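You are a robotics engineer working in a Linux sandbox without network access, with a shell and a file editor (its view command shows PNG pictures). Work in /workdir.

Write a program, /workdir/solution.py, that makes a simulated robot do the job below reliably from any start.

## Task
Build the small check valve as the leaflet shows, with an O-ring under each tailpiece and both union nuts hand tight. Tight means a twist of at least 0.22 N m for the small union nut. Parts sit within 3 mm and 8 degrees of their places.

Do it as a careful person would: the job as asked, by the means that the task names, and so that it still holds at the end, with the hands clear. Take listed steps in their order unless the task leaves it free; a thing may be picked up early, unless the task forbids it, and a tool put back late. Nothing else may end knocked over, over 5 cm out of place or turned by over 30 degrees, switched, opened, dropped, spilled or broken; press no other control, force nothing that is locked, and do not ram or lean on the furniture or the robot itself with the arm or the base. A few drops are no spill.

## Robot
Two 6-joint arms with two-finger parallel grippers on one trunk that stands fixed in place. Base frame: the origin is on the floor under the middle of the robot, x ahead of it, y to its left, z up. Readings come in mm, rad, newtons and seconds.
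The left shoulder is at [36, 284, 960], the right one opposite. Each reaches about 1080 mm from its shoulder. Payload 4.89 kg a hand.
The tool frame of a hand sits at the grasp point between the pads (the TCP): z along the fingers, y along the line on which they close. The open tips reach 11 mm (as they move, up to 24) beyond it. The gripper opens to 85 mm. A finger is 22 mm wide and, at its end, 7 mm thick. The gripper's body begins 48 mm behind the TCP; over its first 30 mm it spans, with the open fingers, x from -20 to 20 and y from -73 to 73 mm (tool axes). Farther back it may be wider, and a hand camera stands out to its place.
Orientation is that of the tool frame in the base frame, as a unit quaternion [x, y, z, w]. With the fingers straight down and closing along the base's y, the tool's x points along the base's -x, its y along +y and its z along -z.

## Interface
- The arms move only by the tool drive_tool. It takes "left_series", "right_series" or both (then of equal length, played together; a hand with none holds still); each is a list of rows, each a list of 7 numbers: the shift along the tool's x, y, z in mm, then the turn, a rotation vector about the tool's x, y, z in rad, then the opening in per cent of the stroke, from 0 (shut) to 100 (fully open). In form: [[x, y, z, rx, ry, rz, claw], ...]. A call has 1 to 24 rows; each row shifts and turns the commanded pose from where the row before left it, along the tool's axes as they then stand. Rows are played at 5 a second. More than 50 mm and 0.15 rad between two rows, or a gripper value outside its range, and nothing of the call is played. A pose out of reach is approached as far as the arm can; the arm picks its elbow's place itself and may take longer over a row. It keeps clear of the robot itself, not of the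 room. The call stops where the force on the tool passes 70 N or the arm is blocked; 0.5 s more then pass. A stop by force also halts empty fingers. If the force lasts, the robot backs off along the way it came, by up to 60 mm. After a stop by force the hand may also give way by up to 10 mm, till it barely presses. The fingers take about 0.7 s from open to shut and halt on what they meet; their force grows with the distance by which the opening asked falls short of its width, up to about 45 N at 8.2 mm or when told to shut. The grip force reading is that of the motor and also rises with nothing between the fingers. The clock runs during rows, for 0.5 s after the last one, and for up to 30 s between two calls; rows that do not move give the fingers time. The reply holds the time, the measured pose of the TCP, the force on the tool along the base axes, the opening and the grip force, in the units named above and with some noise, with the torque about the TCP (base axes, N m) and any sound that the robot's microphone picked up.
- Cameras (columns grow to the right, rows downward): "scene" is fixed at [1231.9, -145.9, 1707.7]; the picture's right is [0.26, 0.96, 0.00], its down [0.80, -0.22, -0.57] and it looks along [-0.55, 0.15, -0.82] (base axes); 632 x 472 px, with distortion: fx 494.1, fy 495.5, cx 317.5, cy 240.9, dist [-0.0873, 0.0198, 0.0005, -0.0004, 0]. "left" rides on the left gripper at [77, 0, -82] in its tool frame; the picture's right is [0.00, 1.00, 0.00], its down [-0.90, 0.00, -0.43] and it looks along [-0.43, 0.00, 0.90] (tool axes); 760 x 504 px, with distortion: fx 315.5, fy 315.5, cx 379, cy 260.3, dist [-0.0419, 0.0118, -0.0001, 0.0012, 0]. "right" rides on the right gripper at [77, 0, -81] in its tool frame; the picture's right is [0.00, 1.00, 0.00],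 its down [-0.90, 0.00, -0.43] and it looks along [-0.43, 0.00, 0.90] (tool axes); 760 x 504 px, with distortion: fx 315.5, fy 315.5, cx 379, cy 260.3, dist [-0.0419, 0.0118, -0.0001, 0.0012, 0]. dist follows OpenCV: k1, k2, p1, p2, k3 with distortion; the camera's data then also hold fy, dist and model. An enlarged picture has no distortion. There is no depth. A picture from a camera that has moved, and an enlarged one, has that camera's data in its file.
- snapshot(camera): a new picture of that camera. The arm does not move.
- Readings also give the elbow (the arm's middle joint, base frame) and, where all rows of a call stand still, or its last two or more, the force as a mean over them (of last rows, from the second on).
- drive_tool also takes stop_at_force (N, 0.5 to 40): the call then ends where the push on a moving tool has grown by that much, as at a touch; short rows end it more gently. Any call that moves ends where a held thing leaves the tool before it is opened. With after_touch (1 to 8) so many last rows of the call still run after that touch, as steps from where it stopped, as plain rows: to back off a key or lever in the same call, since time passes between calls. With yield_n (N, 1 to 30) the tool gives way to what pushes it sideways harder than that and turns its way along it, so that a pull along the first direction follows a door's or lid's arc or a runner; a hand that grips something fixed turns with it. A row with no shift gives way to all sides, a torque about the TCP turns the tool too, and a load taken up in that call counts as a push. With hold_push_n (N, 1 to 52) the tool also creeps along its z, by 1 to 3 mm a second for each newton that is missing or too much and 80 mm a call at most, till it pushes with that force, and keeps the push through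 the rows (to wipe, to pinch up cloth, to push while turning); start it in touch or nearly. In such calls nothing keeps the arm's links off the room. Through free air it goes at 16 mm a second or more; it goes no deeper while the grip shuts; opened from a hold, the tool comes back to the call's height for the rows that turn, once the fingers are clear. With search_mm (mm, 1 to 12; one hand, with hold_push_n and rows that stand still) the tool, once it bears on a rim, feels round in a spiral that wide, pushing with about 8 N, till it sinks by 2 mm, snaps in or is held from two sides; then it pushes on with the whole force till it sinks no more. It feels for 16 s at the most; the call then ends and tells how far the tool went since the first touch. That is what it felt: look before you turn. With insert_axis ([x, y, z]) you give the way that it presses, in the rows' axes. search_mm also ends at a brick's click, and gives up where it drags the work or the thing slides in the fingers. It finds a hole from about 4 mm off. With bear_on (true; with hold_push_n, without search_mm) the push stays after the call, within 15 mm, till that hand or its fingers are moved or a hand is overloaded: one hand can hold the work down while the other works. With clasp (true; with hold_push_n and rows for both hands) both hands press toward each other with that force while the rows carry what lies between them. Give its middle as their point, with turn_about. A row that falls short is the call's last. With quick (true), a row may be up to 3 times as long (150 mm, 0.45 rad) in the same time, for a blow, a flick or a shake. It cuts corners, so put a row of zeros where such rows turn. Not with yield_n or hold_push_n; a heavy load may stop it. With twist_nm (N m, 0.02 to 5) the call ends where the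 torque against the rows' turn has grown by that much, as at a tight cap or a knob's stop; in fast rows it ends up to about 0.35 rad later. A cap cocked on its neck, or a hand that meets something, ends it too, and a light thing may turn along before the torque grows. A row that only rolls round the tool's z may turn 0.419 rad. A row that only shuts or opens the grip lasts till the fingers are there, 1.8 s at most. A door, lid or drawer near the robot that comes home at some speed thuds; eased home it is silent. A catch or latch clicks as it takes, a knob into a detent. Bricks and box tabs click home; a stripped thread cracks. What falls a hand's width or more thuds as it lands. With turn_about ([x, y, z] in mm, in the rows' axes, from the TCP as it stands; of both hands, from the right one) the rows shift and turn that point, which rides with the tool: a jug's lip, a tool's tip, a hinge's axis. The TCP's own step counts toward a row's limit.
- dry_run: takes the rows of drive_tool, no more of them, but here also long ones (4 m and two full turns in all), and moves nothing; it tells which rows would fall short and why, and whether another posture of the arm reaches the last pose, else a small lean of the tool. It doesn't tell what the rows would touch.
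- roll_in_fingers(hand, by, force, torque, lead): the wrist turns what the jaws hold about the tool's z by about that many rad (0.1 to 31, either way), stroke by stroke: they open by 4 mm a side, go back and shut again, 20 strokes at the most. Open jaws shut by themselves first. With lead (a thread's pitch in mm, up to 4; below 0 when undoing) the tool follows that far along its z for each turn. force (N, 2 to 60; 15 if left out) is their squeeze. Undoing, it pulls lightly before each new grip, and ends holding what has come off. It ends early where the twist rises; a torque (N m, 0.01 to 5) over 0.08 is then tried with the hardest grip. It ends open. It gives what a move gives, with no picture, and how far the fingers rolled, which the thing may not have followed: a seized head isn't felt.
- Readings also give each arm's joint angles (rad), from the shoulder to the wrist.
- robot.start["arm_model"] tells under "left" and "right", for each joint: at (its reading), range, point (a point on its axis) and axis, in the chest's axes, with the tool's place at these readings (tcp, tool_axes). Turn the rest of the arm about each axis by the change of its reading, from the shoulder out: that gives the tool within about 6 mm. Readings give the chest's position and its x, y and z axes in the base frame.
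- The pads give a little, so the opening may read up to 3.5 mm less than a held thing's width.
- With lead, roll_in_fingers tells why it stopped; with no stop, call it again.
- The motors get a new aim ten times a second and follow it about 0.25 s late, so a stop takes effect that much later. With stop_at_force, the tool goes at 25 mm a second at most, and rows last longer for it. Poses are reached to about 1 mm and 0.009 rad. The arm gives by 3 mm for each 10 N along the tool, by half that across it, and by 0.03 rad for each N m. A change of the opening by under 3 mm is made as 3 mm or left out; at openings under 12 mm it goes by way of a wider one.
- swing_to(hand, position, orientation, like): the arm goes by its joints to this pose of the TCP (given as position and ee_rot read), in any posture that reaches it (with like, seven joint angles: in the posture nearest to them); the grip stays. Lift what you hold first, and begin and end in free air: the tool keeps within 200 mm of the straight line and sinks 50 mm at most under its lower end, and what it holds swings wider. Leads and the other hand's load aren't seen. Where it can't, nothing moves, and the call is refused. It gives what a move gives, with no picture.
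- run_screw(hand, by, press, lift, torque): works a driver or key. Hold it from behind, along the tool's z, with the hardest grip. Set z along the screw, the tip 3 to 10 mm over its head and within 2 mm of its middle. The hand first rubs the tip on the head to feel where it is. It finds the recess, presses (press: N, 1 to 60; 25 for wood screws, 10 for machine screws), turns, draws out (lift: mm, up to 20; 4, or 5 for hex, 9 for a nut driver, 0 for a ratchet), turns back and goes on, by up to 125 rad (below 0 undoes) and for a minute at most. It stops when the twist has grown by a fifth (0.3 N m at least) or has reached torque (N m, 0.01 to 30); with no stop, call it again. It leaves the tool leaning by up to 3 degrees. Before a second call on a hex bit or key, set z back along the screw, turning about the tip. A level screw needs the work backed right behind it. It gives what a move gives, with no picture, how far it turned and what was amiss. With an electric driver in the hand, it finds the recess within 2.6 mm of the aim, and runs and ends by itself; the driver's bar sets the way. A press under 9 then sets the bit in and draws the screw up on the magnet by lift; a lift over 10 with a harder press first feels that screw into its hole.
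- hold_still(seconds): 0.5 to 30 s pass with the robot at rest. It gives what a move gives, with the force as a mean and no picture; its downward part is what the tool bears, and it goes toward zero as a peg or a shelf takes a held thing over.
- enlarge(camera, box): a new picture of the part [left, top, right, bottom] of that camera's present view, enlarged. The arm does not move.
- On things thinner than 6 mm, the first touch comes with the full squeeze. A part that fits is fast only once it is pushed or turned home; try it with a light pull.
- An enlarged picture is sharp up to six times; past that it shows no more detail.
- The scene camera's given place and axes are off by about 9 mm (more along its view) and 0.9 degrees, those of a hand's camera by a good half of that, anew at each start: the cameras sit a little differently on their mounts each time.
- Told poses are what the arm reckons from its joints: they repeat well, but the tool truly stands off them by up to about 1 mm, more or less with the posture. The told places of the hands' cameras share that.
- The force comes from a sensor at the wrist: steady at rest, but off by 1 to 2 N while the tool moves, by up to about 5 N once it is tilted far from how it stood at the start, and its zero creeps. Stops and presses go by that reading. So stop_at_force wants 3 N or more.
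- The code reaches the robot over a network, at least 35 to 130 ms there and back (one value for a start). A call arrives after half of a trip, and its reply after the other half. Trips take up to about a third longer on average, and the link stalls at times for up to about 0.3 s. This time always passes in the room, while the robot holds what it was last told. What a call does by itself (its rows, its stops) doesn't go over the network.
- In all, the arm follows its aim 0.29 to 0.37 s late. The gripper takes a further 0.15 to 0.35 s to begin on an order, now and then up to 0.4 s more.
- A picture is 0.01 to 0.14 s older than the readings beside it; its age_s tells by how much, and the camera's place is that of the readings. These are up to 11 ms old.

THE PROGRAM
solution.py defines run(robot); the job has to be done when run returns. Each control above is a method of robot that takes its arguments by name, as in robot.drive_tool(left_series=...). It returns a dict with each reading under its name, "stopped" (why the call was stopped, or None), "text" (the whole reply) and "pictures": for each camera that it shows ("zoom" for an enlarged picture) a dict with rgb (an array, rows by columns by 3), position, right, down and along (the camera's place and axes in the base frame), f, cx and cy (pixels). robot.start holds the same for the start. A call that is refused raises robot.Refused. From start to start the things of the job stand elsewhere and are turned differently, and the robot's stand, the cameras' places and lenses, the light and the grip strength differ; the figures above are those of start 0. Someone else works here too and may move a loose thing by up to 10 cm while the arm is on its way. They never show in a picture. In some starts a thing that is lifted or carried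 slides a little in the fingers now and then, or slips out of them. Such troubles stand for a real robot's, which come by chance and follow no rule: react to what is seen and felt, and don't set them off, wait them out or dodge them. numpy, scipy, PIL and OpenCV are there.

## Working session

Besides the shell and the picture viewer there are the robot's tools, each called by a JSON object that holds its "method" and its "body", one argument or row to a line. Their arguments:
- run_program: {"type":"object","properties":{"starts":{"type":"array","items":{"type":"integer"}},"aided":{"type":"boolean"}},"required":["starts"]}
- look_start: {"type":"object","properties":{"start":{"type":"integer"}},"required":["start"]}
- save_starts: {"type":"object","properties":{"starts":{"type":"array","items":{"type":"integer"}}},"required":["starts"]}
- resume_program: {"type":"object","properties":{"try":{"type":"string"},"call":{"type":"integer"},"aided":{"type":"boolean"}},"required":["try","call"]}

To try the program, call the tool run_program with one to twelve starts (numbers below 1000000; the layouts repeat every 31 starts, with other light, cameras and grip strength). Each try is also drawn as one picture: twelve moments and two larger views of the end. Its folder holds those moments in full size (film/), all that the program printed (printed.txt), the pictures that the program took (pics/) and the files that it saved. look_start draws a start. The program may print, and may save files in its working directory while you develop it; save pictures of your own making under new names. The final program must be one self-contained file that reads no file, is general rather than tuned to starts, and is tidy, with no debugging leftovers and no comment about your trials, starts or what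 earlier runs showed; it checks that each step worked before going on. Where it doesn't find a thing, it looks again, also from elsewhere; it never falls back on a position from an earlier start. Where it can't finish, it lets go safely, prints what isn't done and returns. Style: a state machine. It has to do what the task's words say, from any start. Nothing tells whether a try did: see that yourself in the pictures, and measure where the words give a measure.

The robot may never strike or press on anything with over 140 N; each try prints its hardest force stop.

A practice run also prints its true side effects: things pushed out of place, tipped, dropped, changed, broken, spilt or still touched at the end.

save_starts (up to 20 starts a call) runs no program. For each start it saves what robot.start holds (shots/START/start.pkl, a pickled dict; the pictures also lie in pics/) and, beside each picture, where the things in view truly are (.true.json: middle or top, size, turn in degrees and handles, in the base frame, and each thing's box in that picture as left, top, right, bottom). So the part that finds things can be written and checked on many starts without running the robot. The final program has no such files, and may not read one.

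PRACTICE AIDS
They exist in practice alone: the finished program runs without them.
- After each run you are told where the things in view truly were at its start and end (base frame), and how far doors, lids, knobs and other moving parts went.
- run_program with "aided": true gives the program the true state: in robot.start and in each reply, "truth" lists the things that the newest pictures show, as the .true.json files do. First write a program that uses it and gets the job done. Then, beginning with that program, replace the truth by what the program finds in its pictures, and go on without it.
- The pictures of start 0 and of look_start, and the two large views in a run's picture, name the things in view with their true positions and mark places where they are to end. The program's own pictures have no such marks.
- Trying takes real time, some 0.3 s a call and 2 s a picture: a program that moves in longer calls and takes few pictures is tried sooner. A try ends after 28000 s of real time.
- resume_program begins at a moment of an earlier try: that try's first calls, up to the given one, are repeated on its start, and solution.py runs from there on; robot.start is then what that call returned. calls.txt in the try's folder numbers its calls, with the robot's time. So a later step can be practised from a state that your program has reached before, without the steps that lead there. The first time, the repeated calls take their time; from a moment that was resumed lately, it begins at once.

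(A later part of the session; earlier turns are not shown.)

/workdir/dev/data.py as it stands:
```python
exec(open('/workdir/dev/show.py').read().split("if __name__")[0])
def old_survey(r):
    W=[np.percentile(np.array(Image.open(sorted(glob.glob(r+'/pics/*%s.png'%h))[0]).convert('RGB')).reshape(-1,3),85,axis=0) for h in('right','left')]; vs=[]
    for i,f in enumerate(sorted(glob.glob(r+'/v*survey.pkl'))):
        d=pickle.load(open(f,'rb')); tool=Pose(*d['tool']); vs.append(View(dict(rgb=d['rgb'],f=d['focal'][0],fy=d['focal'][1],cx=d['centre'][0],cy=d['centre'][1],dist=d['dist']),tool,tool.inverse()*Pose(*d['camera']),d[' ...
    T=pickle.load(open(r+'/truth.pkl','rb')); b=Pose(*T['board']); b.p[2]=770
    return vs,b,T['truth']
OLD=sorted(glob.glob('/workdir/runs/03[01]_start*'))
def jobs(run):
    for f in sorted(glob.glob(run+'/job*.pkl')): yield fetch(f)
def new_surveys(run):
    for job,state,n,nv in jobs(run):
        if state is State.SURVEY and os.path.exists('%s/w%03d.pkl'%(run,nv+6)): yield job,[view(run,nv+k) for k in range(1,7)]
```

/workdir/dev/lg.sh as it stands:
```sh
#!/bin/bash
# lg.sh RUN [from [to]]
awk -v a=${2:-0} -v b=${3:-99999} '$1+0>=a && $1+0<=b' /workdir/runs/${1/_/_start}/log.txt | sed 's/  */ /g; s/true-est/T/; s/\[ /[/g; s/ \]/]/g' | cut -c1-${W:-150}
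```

View /tmp/a.png

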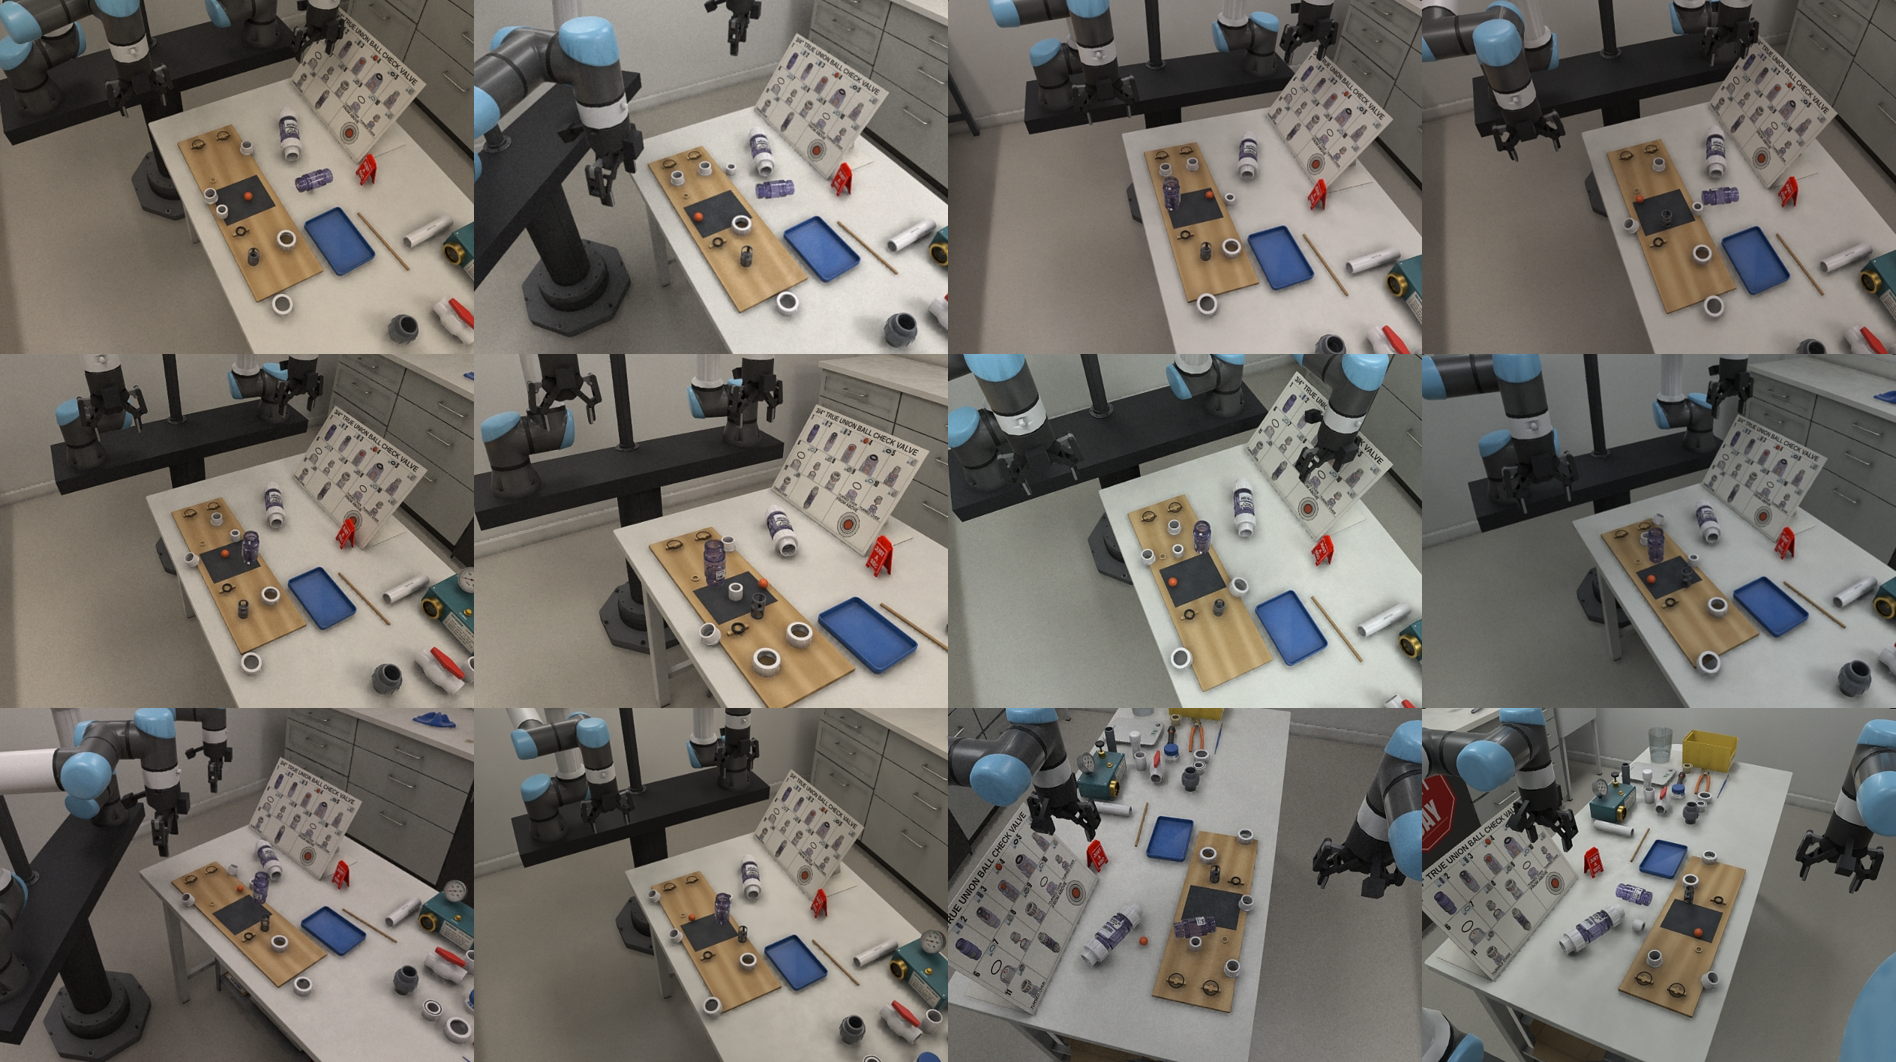

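```bash
cd /workdir; cat dev/ring_stat.py; python3 dev/ring_stat.py 047 | cut -c1-200
```

```text
exec(open('/workdir/dev/data.py').read())
import sys
for run in sorted(sum((glob.glob('/workdir/runs/%s_start*'%a) for a in sys.argv[1:]),[])):
    try: R=list(records(run))
    except Exception as e: continue
    out=[]; last=None
    sh=[r for r in R if r['by']=='shed_ring' or (r['name']=='locate' and r['by'] not in('pick','sight'))]
    seen=set(); prev=-9
    for r in sh:
        n=r['views'][0]
        if n in seen: continue
        seen.add(n)
        v=view(run,n); place=r['args'][1]; c=place.at(O_RING.shape.middle)
        T=[t for t in r['truth'] if t['name']=='thin o-ring']; B=[t for t in r['truth'] if t['name']=='clear valve body']
        if not T or not B: continue
        t=min(T,key=lambda t:norm(vec(*t['centre'])-c)); b=vec(*B[0]['centre'])+52*UP
        print(run[-12:],n,'+' if n==prev+1 else ' ','place-mouth',((c-b)@v.tool.R).round(1),'ring-mouth',((vec(*t['centre'])-b)@v.tool.R).round(1),'t',t['tilt'],'lean %.0f'%(angle_between(v.tool.z,-UP)/DEG))
        prev=n
/047_start49 68   place-mouth [-0.8 -5.2 -4.4] ring-mouth [-0.8 -5.6 -0.9] t 0 lean 11
/047_start49 115   place-mouth [ 0.1 -0.1 -2.5] ring-mouth [0. 0. 0.] t 0 lean 11
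/047_start50 72   place-mouth [ 2.9  2.2 -2.9] ring-mouth [ 3.4  2.  -2.4] t 0 lean 11
/047_start50 111   place-mouth [-0.8 -0.2 -3. ] ring-mouth [0. 0. 0.] t 0 lean 11
/047_start51 76   place-mouth [-0.2  2.8 -4.6] ring-mouth [-0.7  2.6 -3.7] t 0 lean 28
/047_start51 96   place-mouth [ 0.7 -2.3 -6.1] ring-mouth [ 0.  -0.4 -0.9] t 0 lean 22
/047_start51 134   place-mouth [-2.5  3.5 -2.7] ring-mouth [-1.8  3.1 -1. ] t 180 lean 1
/047_start53 84   place-mouth [-2.  -3.8 -3.8] ring-mouth [-3.  -3.5 -1.6] t 0 lean 9
/047_start53 106   place-mouth [ 0.1 -0.3 -3.2] ring-mouth [ 0.1 -0.7 -3.9] t 15 lean 11
/047_start54 72   place-mouth [ 0.2  0.4 -4.2] ring-mouth [ 0.  -0.2 -1. ] t 0 lean 11
/047_start54 109   place-mouth [ 3.5 -3.1 -3.3] ring-mouth [ 4.  -3.1 -0.4] t 0 lean 11
/047_start54 143   place-mouth [-0.3 -0.1 -2. ] ring-mouth [-0.  0.  1.] t 180 lean 0
/047_start56 68   place-mouth [-3.7  0.6 -3.3] ring-mouth [-4.5  1.4 -2.6] t 0 lean 14
/047_start56 88   place-mouth [-0.2  0.1 -3.3] ring-mouth [-0.  -0.2 -1. ] t 0 lean 11
/047_start57 72   place-mouth [-1.4  2.7 -3.6] ring-mouth [-2.8  2.7 -2.6] t 0 lean 12
/047_start57 73 + place-mouth [-1.4  2.7 -3.6] ring-mouth [-2.8  2.7 -2.6] t 0 lean 12
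/047_start57 112   place-mouth [ 0.5 -2.3 -5.5] ring-mouth [0. 0. 0.] t 0 lean 26
/047_start58 101   place-mouth [ 0.9 -5.5 -4.2] ring-mouth [ 1.3 -6.  -0.8] t 0 lean 11
/047_start58 121   place-mouth [-1.1 -2.5 -4.4] ring-mouth [-0.  -0.2 -1. ] t 0 lean 12
```

```bash
cd /workdir; for k in 49 50 54 56; do echo == $k; W=150 dev/lg.sh 047_$k | grep " ring \|== CENTRE\|== PRESS O\|FORCED\|== FETCH O\|feel insert.*w [56]\|PRINT" | head -48; done
```

```text
== 49
221 361s == FETCH O-ring
244 397s FORCED
252 406s feel insert True short [0.2 -0.4 2.9] at [686.3 -104.6 900.9] w 6.5
253 407s ring moved [-1.1 -4. -4.] t 0 tip [-1.1 11.6 -1.3] F 1.1 bt 0
254 408s ring grip [-1.2 -4. -2.] t 2 tip [-1. 9.5 -1.6] F 2.6 bt 2
255 409s ring moved [-0.8 -5.3 -2.] t 0 tip [0.1 14.6 -4.] F 0.1 bt 0
256 410s ring moved [-0.8 -5.3 -2.] t 0 tip [-0. 14.6 -4.1] F 0.3 bt 0
257 411s ring moved [-0.8 -5.3 -2.] t 0 tip [-1. 14.7 -4.9] F 0.2 bt 0
266 422s == CENTRE O-ring
267 424s ring grip [5.2 1.5 -2.] t 0 tip [-15.9 -0.6 -63.3] F -0.2 bt 0
269 431s ring moved [0.6 -5.4 -2.] t 0 tip [0.6 2.7 3.] F 0.8 bt 0
270 434s ring moved [0.4 -2.2 -2.] t 0 tip [0.5 9.9 -0.7] F 0.7 bt 0
271 436s ring moved [0.7 -1.2 -2.] t 0 tip [0.5 2.3 -27.6] F 0.2 bt 0
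277 444s == PRESS O-ring
288 465s PRINT press: the O-ring stands 2.9 mm proud
320 528s == PRESS O-ring
391 648s feel insert True short [-0.4 0.1 3.9] at [678.5 -117.4 898.1] w 51.6
463 785s PRINT nut tight at 0.36 N m
488 842s == FETCH O-ring
517 888s feel insert False short [0.2 -0.5 1.1] at [684.1 -42.2 927.4] w 6.5
518 888s ring moved [0. 0. -3.] t 1 tip [0.5 15.7 -0.7] F 0.8 bt 180
519 890s ring grip [0. 0. 0.] t 0 tip [0.3 15.7 -0.8] F 0.0 bt 180
520 892s ring moved [0. 0. 0.] t 0 tip [0.9 18.6 -1.5] F -0.4 bt 180
521 893s ring moved [0. 0. 0.] t 0 tip [0.8 18.5 -2.6] F -0.6 bt 180
530 904s == PRESS O-ring
626 1072s feel insert True short [0.1 -0.4 4.4] at [690.9 -59.8 925.8] w 51.6
707 1218s PRINT nut tight at 0.39 N m
== 50
246 406s == FETCH O-ring
268 438s FORCED
272 443s feel insert False short [-0. -0.3 -0.4] at [657.4 -0.7 898.8] w 6.3
273 444s ring moved [3.4 2.4 -2.] t 0 tip [2.5 18.1 -0.3] F 0.1 bt 0
274 446s ring grip [3.4 2.4 -2.] t 0 tip [2.5 18.1 -0.3] F 0.1 bt 0
275 447s ring moved [3.4 2.4 -2.] t 0 tip [2.6 20.6 -2.4] F -0.2 bt 0
284 458s == CENTRE O-ring
285 461s ring grip [0.8 -4. -2.] t 0 tip [-18.9 2.3 -61.8] F -0.4 bt 0
287 464s ring moved [-0. -4.1 -2.] t 0 tip [0.8 3.5 2.2] F 0.2 bt 0
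288 467s ring moved [0.2 1. -1.] t 0 tip [0.5 11.4 -0.5] F -0.6 bt 0
289 469s ring moved [0.2 1. -1.] t 0 tip [0.5 3.3 -27.3] F -0.2 bt 0
295 477s == PRESS O-ring
369 602s feel insert True short [0.2 -0. 3.9] at [668.8 -20.7 896.9] w 51.9
443 739s PRINT nut tight at 0.35 N m
468 796s == FETCH O-ring
493 837s feel insert False short [-0.2 0.2 1.2] at [681.8 -30.7 927.4] w 6.3
494 838s ring moved [0. 0. -3.] t 0 tip [-1.1 15.8 -0.8] F 2.4 bt 180
495 839s ring grip [0.2 2.2 -2.] t 2 tip [-0.7 14.9 -1.2] F 3.3 bt 178
496 841s ring moved [0. 0. 0.] t 0 tip [-1.2 19.2 -2.2] F -0.4 bt 180
497 842s ring moved [0. 0. 0.] t 0 tip [-1.1 19.1 -2.4] F -0.2 bt 180
498 842s ring moved [0. 0. 0.] t 0 tip [-1.6 18.7 -2.9] F -0.6 bt 180
507 853s == PRESS O-ring
603 1016s feel insert True short [-0. 0.2 4.2] at [687.7 -49.3 925.2] w 51.9
678 1153s PRINT nut tight at 0.37 N m
== 54
248 390s == FETCH O-ring
276 436s feel insert True short [-0.4 -0.1 1.4] at [649.6 -97.7 899.8] w 6.3
277 437s ring moved [0.1 1. -3.] t 0 tip [-0.1 17. -1.2] F 0.1 bt 0
278 438s ring grip [0. 0. -1.] t 0 tip [-0.2 16.9 -1.4] F 0.0 bt 0
279 439s ring moved [0. 0. -1.] t 0 tip [0.3 19.5 -3.2] F -0.2 bt 0
288 450s == PRESS O-ring
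360 567s feel insert True short [-0.6 0.3 4.1] at [670.4 -99.4 897.7] w 51.9
438 713s PRINT nut tight at 0.39 N m
463 770s == FETCH O-ring
484 802s FORCED
488 808s feel insert True short [0.1 -0.1 2.2] at [681.3 -95.1 928.1] w 6.3
489 809s ring moved [3.8 -2. -4.] t 0 tip [3.5 13.1 -1.5] F 0.3 bt 180
490 810s ring grip [4. -2.9 -1.] t 0 tip [3.5 13. -1.6] F -0.5 bt 180
491 811s ring moved [4. -2.9 -1.] t 0 tip [3.6 15.9 -3.6] F -0.7 bt 180
500 824s == CENTRE O-ring
501 826s ring grip [-4.9 -0.8 -1.] t 0 tip [-19.1 3.1 -51.6] F -0.1 bt 180
503 831s ring moved [0.2 -5. -1.] t 0 tip [0.5 2.3 3.8] F -0.2 bt 180
504 834s ring moved [0. 0. 103.] t 180 tip [0.4 9.9 0.5] F -1.2 bt 180
505 837s ring moved [0. 0. 103.] t 180 tip [0.3 2.3 -26.6] F -0.2 bt 180
511 846s PRINT check: the O-ring is not in its place
544 916s == FETCH O-ring
569 954s PRINT insert: the right arm was stopped: stopped in row 2 (right hand): the held thing left the tool; the commanded pose is now the measured 
599 1015s == FETCH O-ring
629 1064s feel insert False short [0.3 -0.3 0.3] at [699. -97.2 927.5] w 6.0
630 1065s ring moved [-0.9 0.5 -1.] t 180 tip [-0.7 16.3 -0.6] F -0.1 bt 180
631 1066s ring grip [0. 0. 1.] t 180 tip [-0.8 16.3 -0.5] F 0.0 bt 180
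632 1068s ring moved [0. 0. 1.] t 180 tip [-0.8 19.2 -2.7] F -0.4 bt 180
641 1078s == PRESS O-ring
739 1242s feel insert True short [-0.2 -0.5 4.2] at [690.6 -110.6 924.7] w 51.9
815 1384s PRINT nut tight at 0.37 N m
== 56
223 359s == FETCH O-ring
245 394s FORCED
252 402s feel insert False short [-0.3 -0.6 0.7] at [780. 20.4 899.8] w 5.9
253 403s ring moved [-3.4 1.3 -3.] t 1 tip [-3.4 17.4 -1.3] F -0.6 bt 0
254 405s ring grip [-4.6 2. -2.] t 0 tip [-3.7 17.7 -1.4] F -0.8 bt 0
255 406s ring moved [-4.6 2. -2.] t 0 tip [-4.1 21. -2.3] F -0.7 bt 0
256 407s ring moved [-4.6 2. -2.] t 0 tip [-4.2 20.7 -2.3] F -0.7 bt 0
257 408s ring moved [-4.6 2. -2.] t 0 tip [-4.1 20.7 -2.3] F -0.4 bt 0
258 409s ring moved [-4.6 2. -2.] t 0 tip [-4.4 20.8 -3.4] F -0.7 bt 0
259 410s ring moved [-4.6 2. -2.] t 0 tip [-4.4 20.8 -3.4] F -0.8 bt 0
268 421s == CENTRE O-ring
269 424s ring grip [-3.2 -3.9 -2.] t 0 tip [-16.2 1.7 -48.] F -0.4 bt 0
271 431s ring moved [-0.4 5. -2.] t 0 tip [-0.3 -1.9 3.6] F -0.7 bt 0
272 432s ring moved [-0.4 5. -2.] t 0 tip [-0.2 -2. 3.6] F -0.5 bt 0
273 433s ring moved [-0.4 5. -2.] t 0 tip [-0.2 -2.5 2.8] F -1.0 bt 0
274 436s ring moved [-27.2 -54.7 102.] t 180 tip [-0.4 -10.6 -0.5] F -0.2 bt 0
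275 438s ring moved [-27.6 -54.5 102.] t 180 tip [-0.2 -2.5 -27.3] F -1.3 bt 0
281 447s PRINT check: the O-ring is not in its place
314 518s == FETCH O-ring
342 562s feel insert False short [-0.4 0.3 0.8] at [776.3 17.4 899.6] w 6.2
343 563s ring moved [-0.2 1. -4.] t 0 tip [-0.2 16.3 -1.] F 1.5 bt 0
344 564s ring grip [0. 0. -1.] t 0 tip [-0.1 16.2 -0.4] F -0.5 bt 0
345 565s ring moved [0. 0. -1.] t 0 tip [-0.5 18.7 -1.5] F -0.8 bt 0
346 566s ring moved [0. 0. -1.] t 0 tip [-0.5 18.6 -1.5] F -0.7 bt 0
347 567s ring moved [0. 0. -1.] t 0 tip [-0.5 18.7 -1.5] F -1.0 bt 0
348 568s ring moved [0. 0. -1.] t 0 tip [0.1 19.3 -1.5] F -1.1 bt 0
349 569s ring moved [0. 0. -1.] t 0 tip [0.2 19.3 -1.5] F -0.9 bt 0
358 580s == PRESS O-ring
454 743s feel insert True short [0.3 -0.5 3.4] at [780.7 -3.4 897.1] w 51.5
535 890s PRINT nut tight at 0.43 N m
563 953s PRINT stand: no body is at [670. -131. 849.]
599 1032s PRINT stand: no body is at [670. -131. 849.]
633 1100s PRINT stand: no body is at [670. -131. 849.]
657 1143s PRINT survey: the valve's body is not in sight
683 1207s PRINT survey: the valve's body is not in sight
683 1207s PRINT not done: O-ring, tailpiece, union nut
```

```bash
cd /workdir; for k in 51 57 58; do echo == $k; W=150 dev/lg.sh 047_$k | awk '/== FETCH O/{p=1} /== FETCH tail/{p=0} p' | grep " ring \|==\|FORCED\|feel \|PRINT\|grasp\|sight\|!!" | head -64; done
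```

```text
== 51
253 406s == FETCH O-ring
260 417s grasp right cost 7 lean 20 tilt 21 0.1s
267 427s feel pick True short [-0.2 0.2 1.3] at [491.9 -149.9 798.2] w 12.0
273 434s sight O_RING 68 0.97 d(tool) [-0.1 -1.9 0.1] [-0.1 -26.] w 6.0 T [0.8 0.6 -0.4] t6
273 434s == INSERT O-ring
282 450s sight O_RING 71 1.00 d(tool) [-0. 0.1 0.1] [-0.1 -26.5] w 5.6 T [0.1 0.2 0.2] t0
288 457s feel insert True short [0.2 0.2 4.8] at [731.9 -47.6 899.3] w 5.6
290 458s sight O_RING 72 1.00 d(tool) [-0. 0. 0.] [-0.1 -26.7] w 5.6 T [0.8 -0.3 -0.3] t1
298 470s sight O_RING 75 0.99 d(tool) [0.1 0.1 0.1] [-0.1 -27.1] w 5.6 T [0.6 0.1 -0.2] t0
304 478s feel insert True short [1. -0. -0.1] at [703.5 -70. 894.2] w 5.6
305 478s ring moved [-0.7 4.1 -3.] t 0 tip [-0.5 18.4 2.] F 0.8 bt 0
306 480s ring grip [-0.7 4.1 -2.] t 0 tip [-0.5 18.3 2.1] F 0.8 bt 0
307 481s ring moved [-0.7 4.1 -2.] t 0 tip [-0.3 20.7 1.2] F 0.3 bt 0
310 483s == CHECK O-ring
316 492s == CENTRE O-ring
317 495s ring grip [4. -1.1 -2.] t 0 tip [-16.3 -4.1 -48.7] F 0.2 bt 0
319 501s ring moved [-0.8 4. -2.] t 0 tip [-0.8 -1.6 2.8] F 0.3 bt 0
320 504s ring moved [-12.9 -22.5 -6.] t 12 tip [-0.5 -10.1 -0.7] F -0.4 bt 0
321 507s ring moved [-32.7 -42.7 102.] t 180 tip [-0.5 -2.2 -27.7] F -0.4 bt 0
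321 507s == CHECK O-ring
327 515s PRINT check: the O-ring is not in its place
327 515s == RECOVER O-ring
330 523s == SURVEY O-ring
353 562s == STAND O-ring
353 562s == CHECK O-ring
359 586s == FETCH O-ring
366 599s grasp right cost 7 lean 20 tilt 20 0.0s
374 608s feel pick False short [0.7 0.4 -0.] at [492.3 -64.8 798.9] w 12.0
377 611s sight O_RING 92 0.97 d(tool) [-0.1 -0.8 -0.5] [0.3 -21.] w 6.0 T [-0.2 0.7 0.2] t1
377 611s == INSERT O-ring
385 626s sight O_RING 95 0.97 d(tool) [-0.1 0. 0.2] [0.3 -21.7] w 6.0 T [0.4 -0.1 -0.3] t1
387 629s feel insert True short [0. -0.2 3.6] at [736.6 -49.4 899.7] w 6.0
388 630s ring moved [0.8 -1.2 -6.] t 0 tip [1.4 13.6 -1.4] F 1.0 bt 0
389 632s ring grip [0. 0. -1.] t 0 tip [0.5 14.7 -2.5] F 0.6 bt 0
390 633s ring moved [0. 0. -1.] t 0 tip [0.9 17.2 -3.9] F 0.8 bt 0
393 635s == CHECK O-ring
399 644s == PRESS O-ring
403 653s !! stopped in row 15 (right hand): the force on the tool changed by as mu snap
403 653s feel press True short [0.2 0. 2.6] at [733.7 -72.5 898.3] w 28.0
407 660s feel press True short [-0.2 0.2 13.9] at [733.6 -72.2 898.5] w 28.0
582 975s == FETCH O-ring
589 985s grasp left cost -2 lean 0 tilt 0 0.0s
594 992s feel pick True short [-0. 0.3 3.9] at [778.1 -26.9 796.9] w 12.0
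600 999s sight O_RING 130 1.00 d(tool) [-0.4 -1.1 0.] [0.7 1.1] w 6.0 T [0.1 0.5 -1.4] t179
600 999s == INSERT O-ring
606 1010s FORCED
608 1012s sight O_RING 133 1.00 d(tool) [-0. 0.1 0.1] [0.5 1.] w 6.0 T [0.6 0.4 -1.8] t179
610 1015s feel insert False short [-0.2 -0.5 0.9] at [737. -83.1 927.9] w 6.0
611 1016s ring moved [-1.7 4.1 -1.] t 180 tip [-2.5 20.7 -0.9] F 1.5 bt 180
612 1017s ring grip [-2.7 4.2 -1.] t 180 tip [-2.6 19.6 -1.] F 0.3 bt 180
613 1019s ring moved [-1.8 3.1 -1.] t 180 tip [-2.8 22.5 -3.2] F -0.7 bt 180
616 1021s == CHECK O-ring
623 1031s == CENTRE O-ring
624 1033s ring grip [-1. -3.5 -1.] t 180 tip [-14. 0.8 -59.3] F -0.2 bt 180
627 1042s ring moved [-0.4 3.6 -1.] t 180 tip [-1. -2.4 3.4] F -0.2 bt 180
628 1045s ring moved [-0.4 1.3 -1.] t 180 tip [-0.6 -9.1 0.2] F -0.4 bt 180
629 1047s ring moved [-0.4 1.3 -1.] t 180 tip [-0.6 -1.7 -26.5] F -0.2 bt 180
629 1047s == CHECK O-ring
636 1057s == CENTRE O-ring
637 1059s ring grip [-0.1 -1.4 -1.] t 180 tip [-14.6 -0.6 -59.2] F 0.2 bt 180
639 1062s ring moved [-0.2 -1.4 -1.] t 180 tip [-0.6 4.7 1.7] F 0.4 bt 180
640 1064s ring moved [-0.8 -0.6 1.] t 180 tip [-0.1 8.9 0.1] F 0.0 bt 180
641 1066s ring moved [-0.8 -0.6 1.] t 180 tip [-0.5 5.4 -28.] F -0.5 bt 180
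641 1066s == CHECK O-ring
== 57
246 403s == FETCH O-ring
253 415s grasp right cost 3 lean 10 tilt 10 0.0s
260 422s feel pick False short [-0.2 0.4 0.1] at [494.2 34.8 801.5] w 12.0
263 425s sight O_RING 68 1.00 d(tool) [0. 0.3 0.1] [-0.2 -10.7] w 6.3 T [0.7 0.1 -0.4] t1
263 425s == INSERT O-ring
269 437s FORCED
271 439s sight O_RING 71 0.99 d(tool) [-0.1 -0. 0.3] [-0.1 -11.4] w 6.3 T [1. 0.1 -1.8] t1
273 443s feel insert False short [-0.4 -0.1 -0.1] at [735.3 53.5 898.6] w 6.3
274 444s ring moved [-2.8 3.2 -1.] t 1 tip [-1.6 19. 1.] F 1.5 bt 0
275 445s ring grip [-2.8 3.2 -2.] t 0 tip [-1.6 19. 0.1] F 0.1 bt 0
276 446s ring moved [-2.8 3.2 -2.] t 0 tip [-2.1 21.5 -2.3] F -0.1 bt 0
277 447s ring moved [-2.8 3.2 -2.] t 0 tip [-2.1 21.3 -2.2] F -0.2 bt 0
278 448s ring moved [-2.8 3.2 -2.] t 0 tip [-1.9 22.1 -1.3] F 0.0 bt 0
284 461s == CHECK O-ring
290 470s == CENTRE O-ring
291 473s ring grip [-3. -3. -2.] t 0 tip [-16.4 -2.8 -55.] F 0.3 bt 0
293 480s ring moved [-0.4 4.2 -2.] t 0 tip [0.6 -3.3 2.6] F 0.3 bt 0
294 480s ring moved [-0.4 4.2 -2.] t 0 tip [0.6 -3.2 2.3] F 0.4 bt 0
295 483s ring moved [-0.6 -0.8 -1.] t 0 tip [1.3 -10.7 -1.] F -0.1 bt 0
296 486s ring moved [-0.6 -0.8 -1.] t 0 tip [0.7 -3.4 -28.5] F -0.4 bt 0
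296 486s == CHECK O-ring
302 494s == PRESS O-ring
308 504s !! stopped in row 15 (right hand): the force on the tool changed by as mu snap
308 504s feel press True short [-0.1 -0.1 4.2] at [731.1 30.2 899.8] w 28.5
312 511s feel press True short [0.1 0.1 14.7] at [731.3 30.4 899.8] w 28.5
473 804s == FETCH O-ring
480 815s grasp left cost 6 lean 20 tilt 19 0.0s
485 821s feel pick False short [0.1 -0.4 0.1] at [538. -49.9 799.8] w 11.7
488 824s sight O_RING 108 1.00 d(tool) [-0.1 -0.1 -1.2] [-1.3 -19.5] w 6.0 T [-0.3 -0.5 -1.3] t1
488 824s == INSERT O-ring
496 836s sight O_RING 111 1.00 d(tool) [0.1 0.7 1.5] [-2.2 -24.5] w 6.0 T [-0.2 -0.7 -0.7] t6
502 843s feel insert True short [0.1 -0. 3.9] at [719. 32.7 926.9] w 6.0
503 844s ring moved [0.5 -0.9 -6.] t 0 tip [-0. 14.4 -2.4] F 1.2 bt 180
504 845s ring grip [0. 0. 0.] t 0 tip [-0.1 14.4 -2.3] F 0.9 bt 180
505 846s ring moved [0. 0. 0.] t 0 tip [0.3 17.5 -3.3] F 0.8 bt 180
508 848s == CHECK O-ring
514 858s == PRESS O-ring
518 866s !! stopped in row 15 (left hand): the force on the tool changed by as muc snap
518 866s feel press True short [0.3 -0.3 3.5] at [730.9 10.6 926.2] w 27.9
522 873s feel press True short [-0.3 0.1 14.3] at [730.6 10.7 926.4] w 27.9
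== 58
370 679s == FETCH O-ring
377 690s grasp right cost 3 lean 10 tilt 10 0.0s
382 696s feel pick True short [-0.1 -0.4 0.7] at [445.9 -0.6 802.] w 12.1
385 699s sight O_RING 97 0.99 d(tool) [0.6 0. -0.2] [0.1 -10.6] w 6.5 T [-1.1 -0.1 -1.3] t1
385 699s == INSERT O-ring
391 711s FORCED
393 713s sight O_RING 100 1.00 d(tool) [-0. -0. 0.3] [0.1 -11.4] w 5.9 T [-0. 0. -1.2] t1
395 717s feel insert True short [-0.1 -0.3 2.2] at [675.2 92.2 901.1] w 5.9
396 718s ring moved [1.6 -4.7 -3.] t 0 tip [0.7 11. -1.5] F 1.7 bt 0
397 719s ring grip [0.7 -4.4 -2.] t 2 tip [0.1 9.1 -2.6] F 3.4 bt 2
398 720s ring moved [1.3 -5.7 -2.] t 0 tip [0.7 14. -5.3] F 1.0 bt 0
401 722s == CHECK O-ring
407 730s == CENTRE O-ring
408 733s ring grip [4.6 3.6 -2.] t 0 tip [-17. -6. -68.4] F 1.5 bt 0
410 740s ring moved [0.6 -5.8 -2.] t 0 tip [0.8 0.8 2.3] F 0.6 bt 0
411 741s ring moved [0.6 -5.8 -2.] t 0 tip [0.7 1. 2.1] F 0.7 bt 0
412 742s ring moved [0.6 -5.8 -2.] t 0 tip [-0. 1.5 2.8] F 0.7 bt 0
413 745s ring moved [-17. 46.5 102.] t 180 tip [0.1 9.8 -0.9] F 0.2 bt 0
414 748s ring moved [-17. 46.5 102.] t 180 tip [-0.1 1.2 -27.1] F -0.1 bt 0
414 748s == CHECK O-ring
420 756s PRINT check: the O-ring is not in its place
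420 756s == RECOVER O-ring
423 765s == SURVEY O-ring
448 812s == STAND O-ring
448 812s == CHECK O-ring
454 829s == FETCH O-ring
461 842s grasp right cost 2 lean 10 tilt 10 0.0s
466 850s feel pick True short [-0.4 0.6 0.4] at [448.3 95.2 801.8] w 12.4
469 852s sight O_RING 117 1.00 d(tool) [0.1 0.3 -0.1] [-0.3 -10.6] w 5.9 T [-0.6 0.1 -1.6] t1
469 852s == INSERT O-ring
477 867s sight O_RING 120 1.00 d(tool) [-0. 0.1 0.3] [-0.4 -11.5] w 5.9 T [-0.1 -0. -1.] t1
479 870s feel insert True short [-0.1 0.4 1.8] at [677.7 96.6 900.7] w 5.9
480 871s ring moved [0. 0. -4.] t 0 tip [-0.6 16. -2.2] F 1.3 bt 0
481 872s ring grip [0. 0. -1.] t 0 tip [-1.2 14.1 -2.1] F 1.0 bt 0
482 874s ring moved [0. 0. -1.] t 0 tip [-1.5 16.8 -4.3] F 0.6 bt 0
485 876s == CHECK O-ring
491 884s == PRESS O-ring
495 893s !! stopped in row 15 (right hand): the force on the tool changed by as mu snap
495 893s feel press True short [0.5 0.1 4.4] at [672.3 79. 900.2] w 28.1
499 900s feel press True short [-0.2 -0.1 14.4] at [671.9 78.6 900.2] w 28.1
662 1193s == FETCH O-ring
669 1204s grasp left cost 17 lean 0 tilt 0 0.0s
674 1211s feel pick True short [0.2 -0.3 2.5] at [714.8 125.2 795.4] w 12.1
676 1214s !! stopped in row 1 (left hand): the force on the tool passed its limit a 
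678 1217s PRINT fetch: no O-ring is at [707. 112. 773.]
678 1217s == RECOVER O-ring
681 1224s == SURVEY O-ring
706 1272s == STAND O-ring
713 1297s == FETCH O-ring
720 1308s grasp right cost 9 lean 10 tilt 10 0.0s
725 1317s feel pick True short [0.1 0.5 4.] at [706.8 128.3 796.4] w 12.1
729 1324s PRINT fetch: no O-ring is at [707. 109. 774.]
729 1324s == RECOVER O-ring
732 1332s == SURVEY O-ring
754 1368s == STAND O-ring
761 1394s == FETCH O-ring
768 1405s grasp right cost 9 lean 10 tilt 10 0.0s
775 1416s feel pick True short [0.2 1.2 3.7] at [706.8 128.9 796.1] w 12.1
779 1422s PRINT fetch: no O-ring is at [707. 109. 773.]
779 1422s == RECOVER O-ring
783 1432s == SURVEY O-ring
805 1468s == STAND O-ring
812 1492s == FETCH O-ring
812 1492s PRINT fetch: no O-ring is in sight
```

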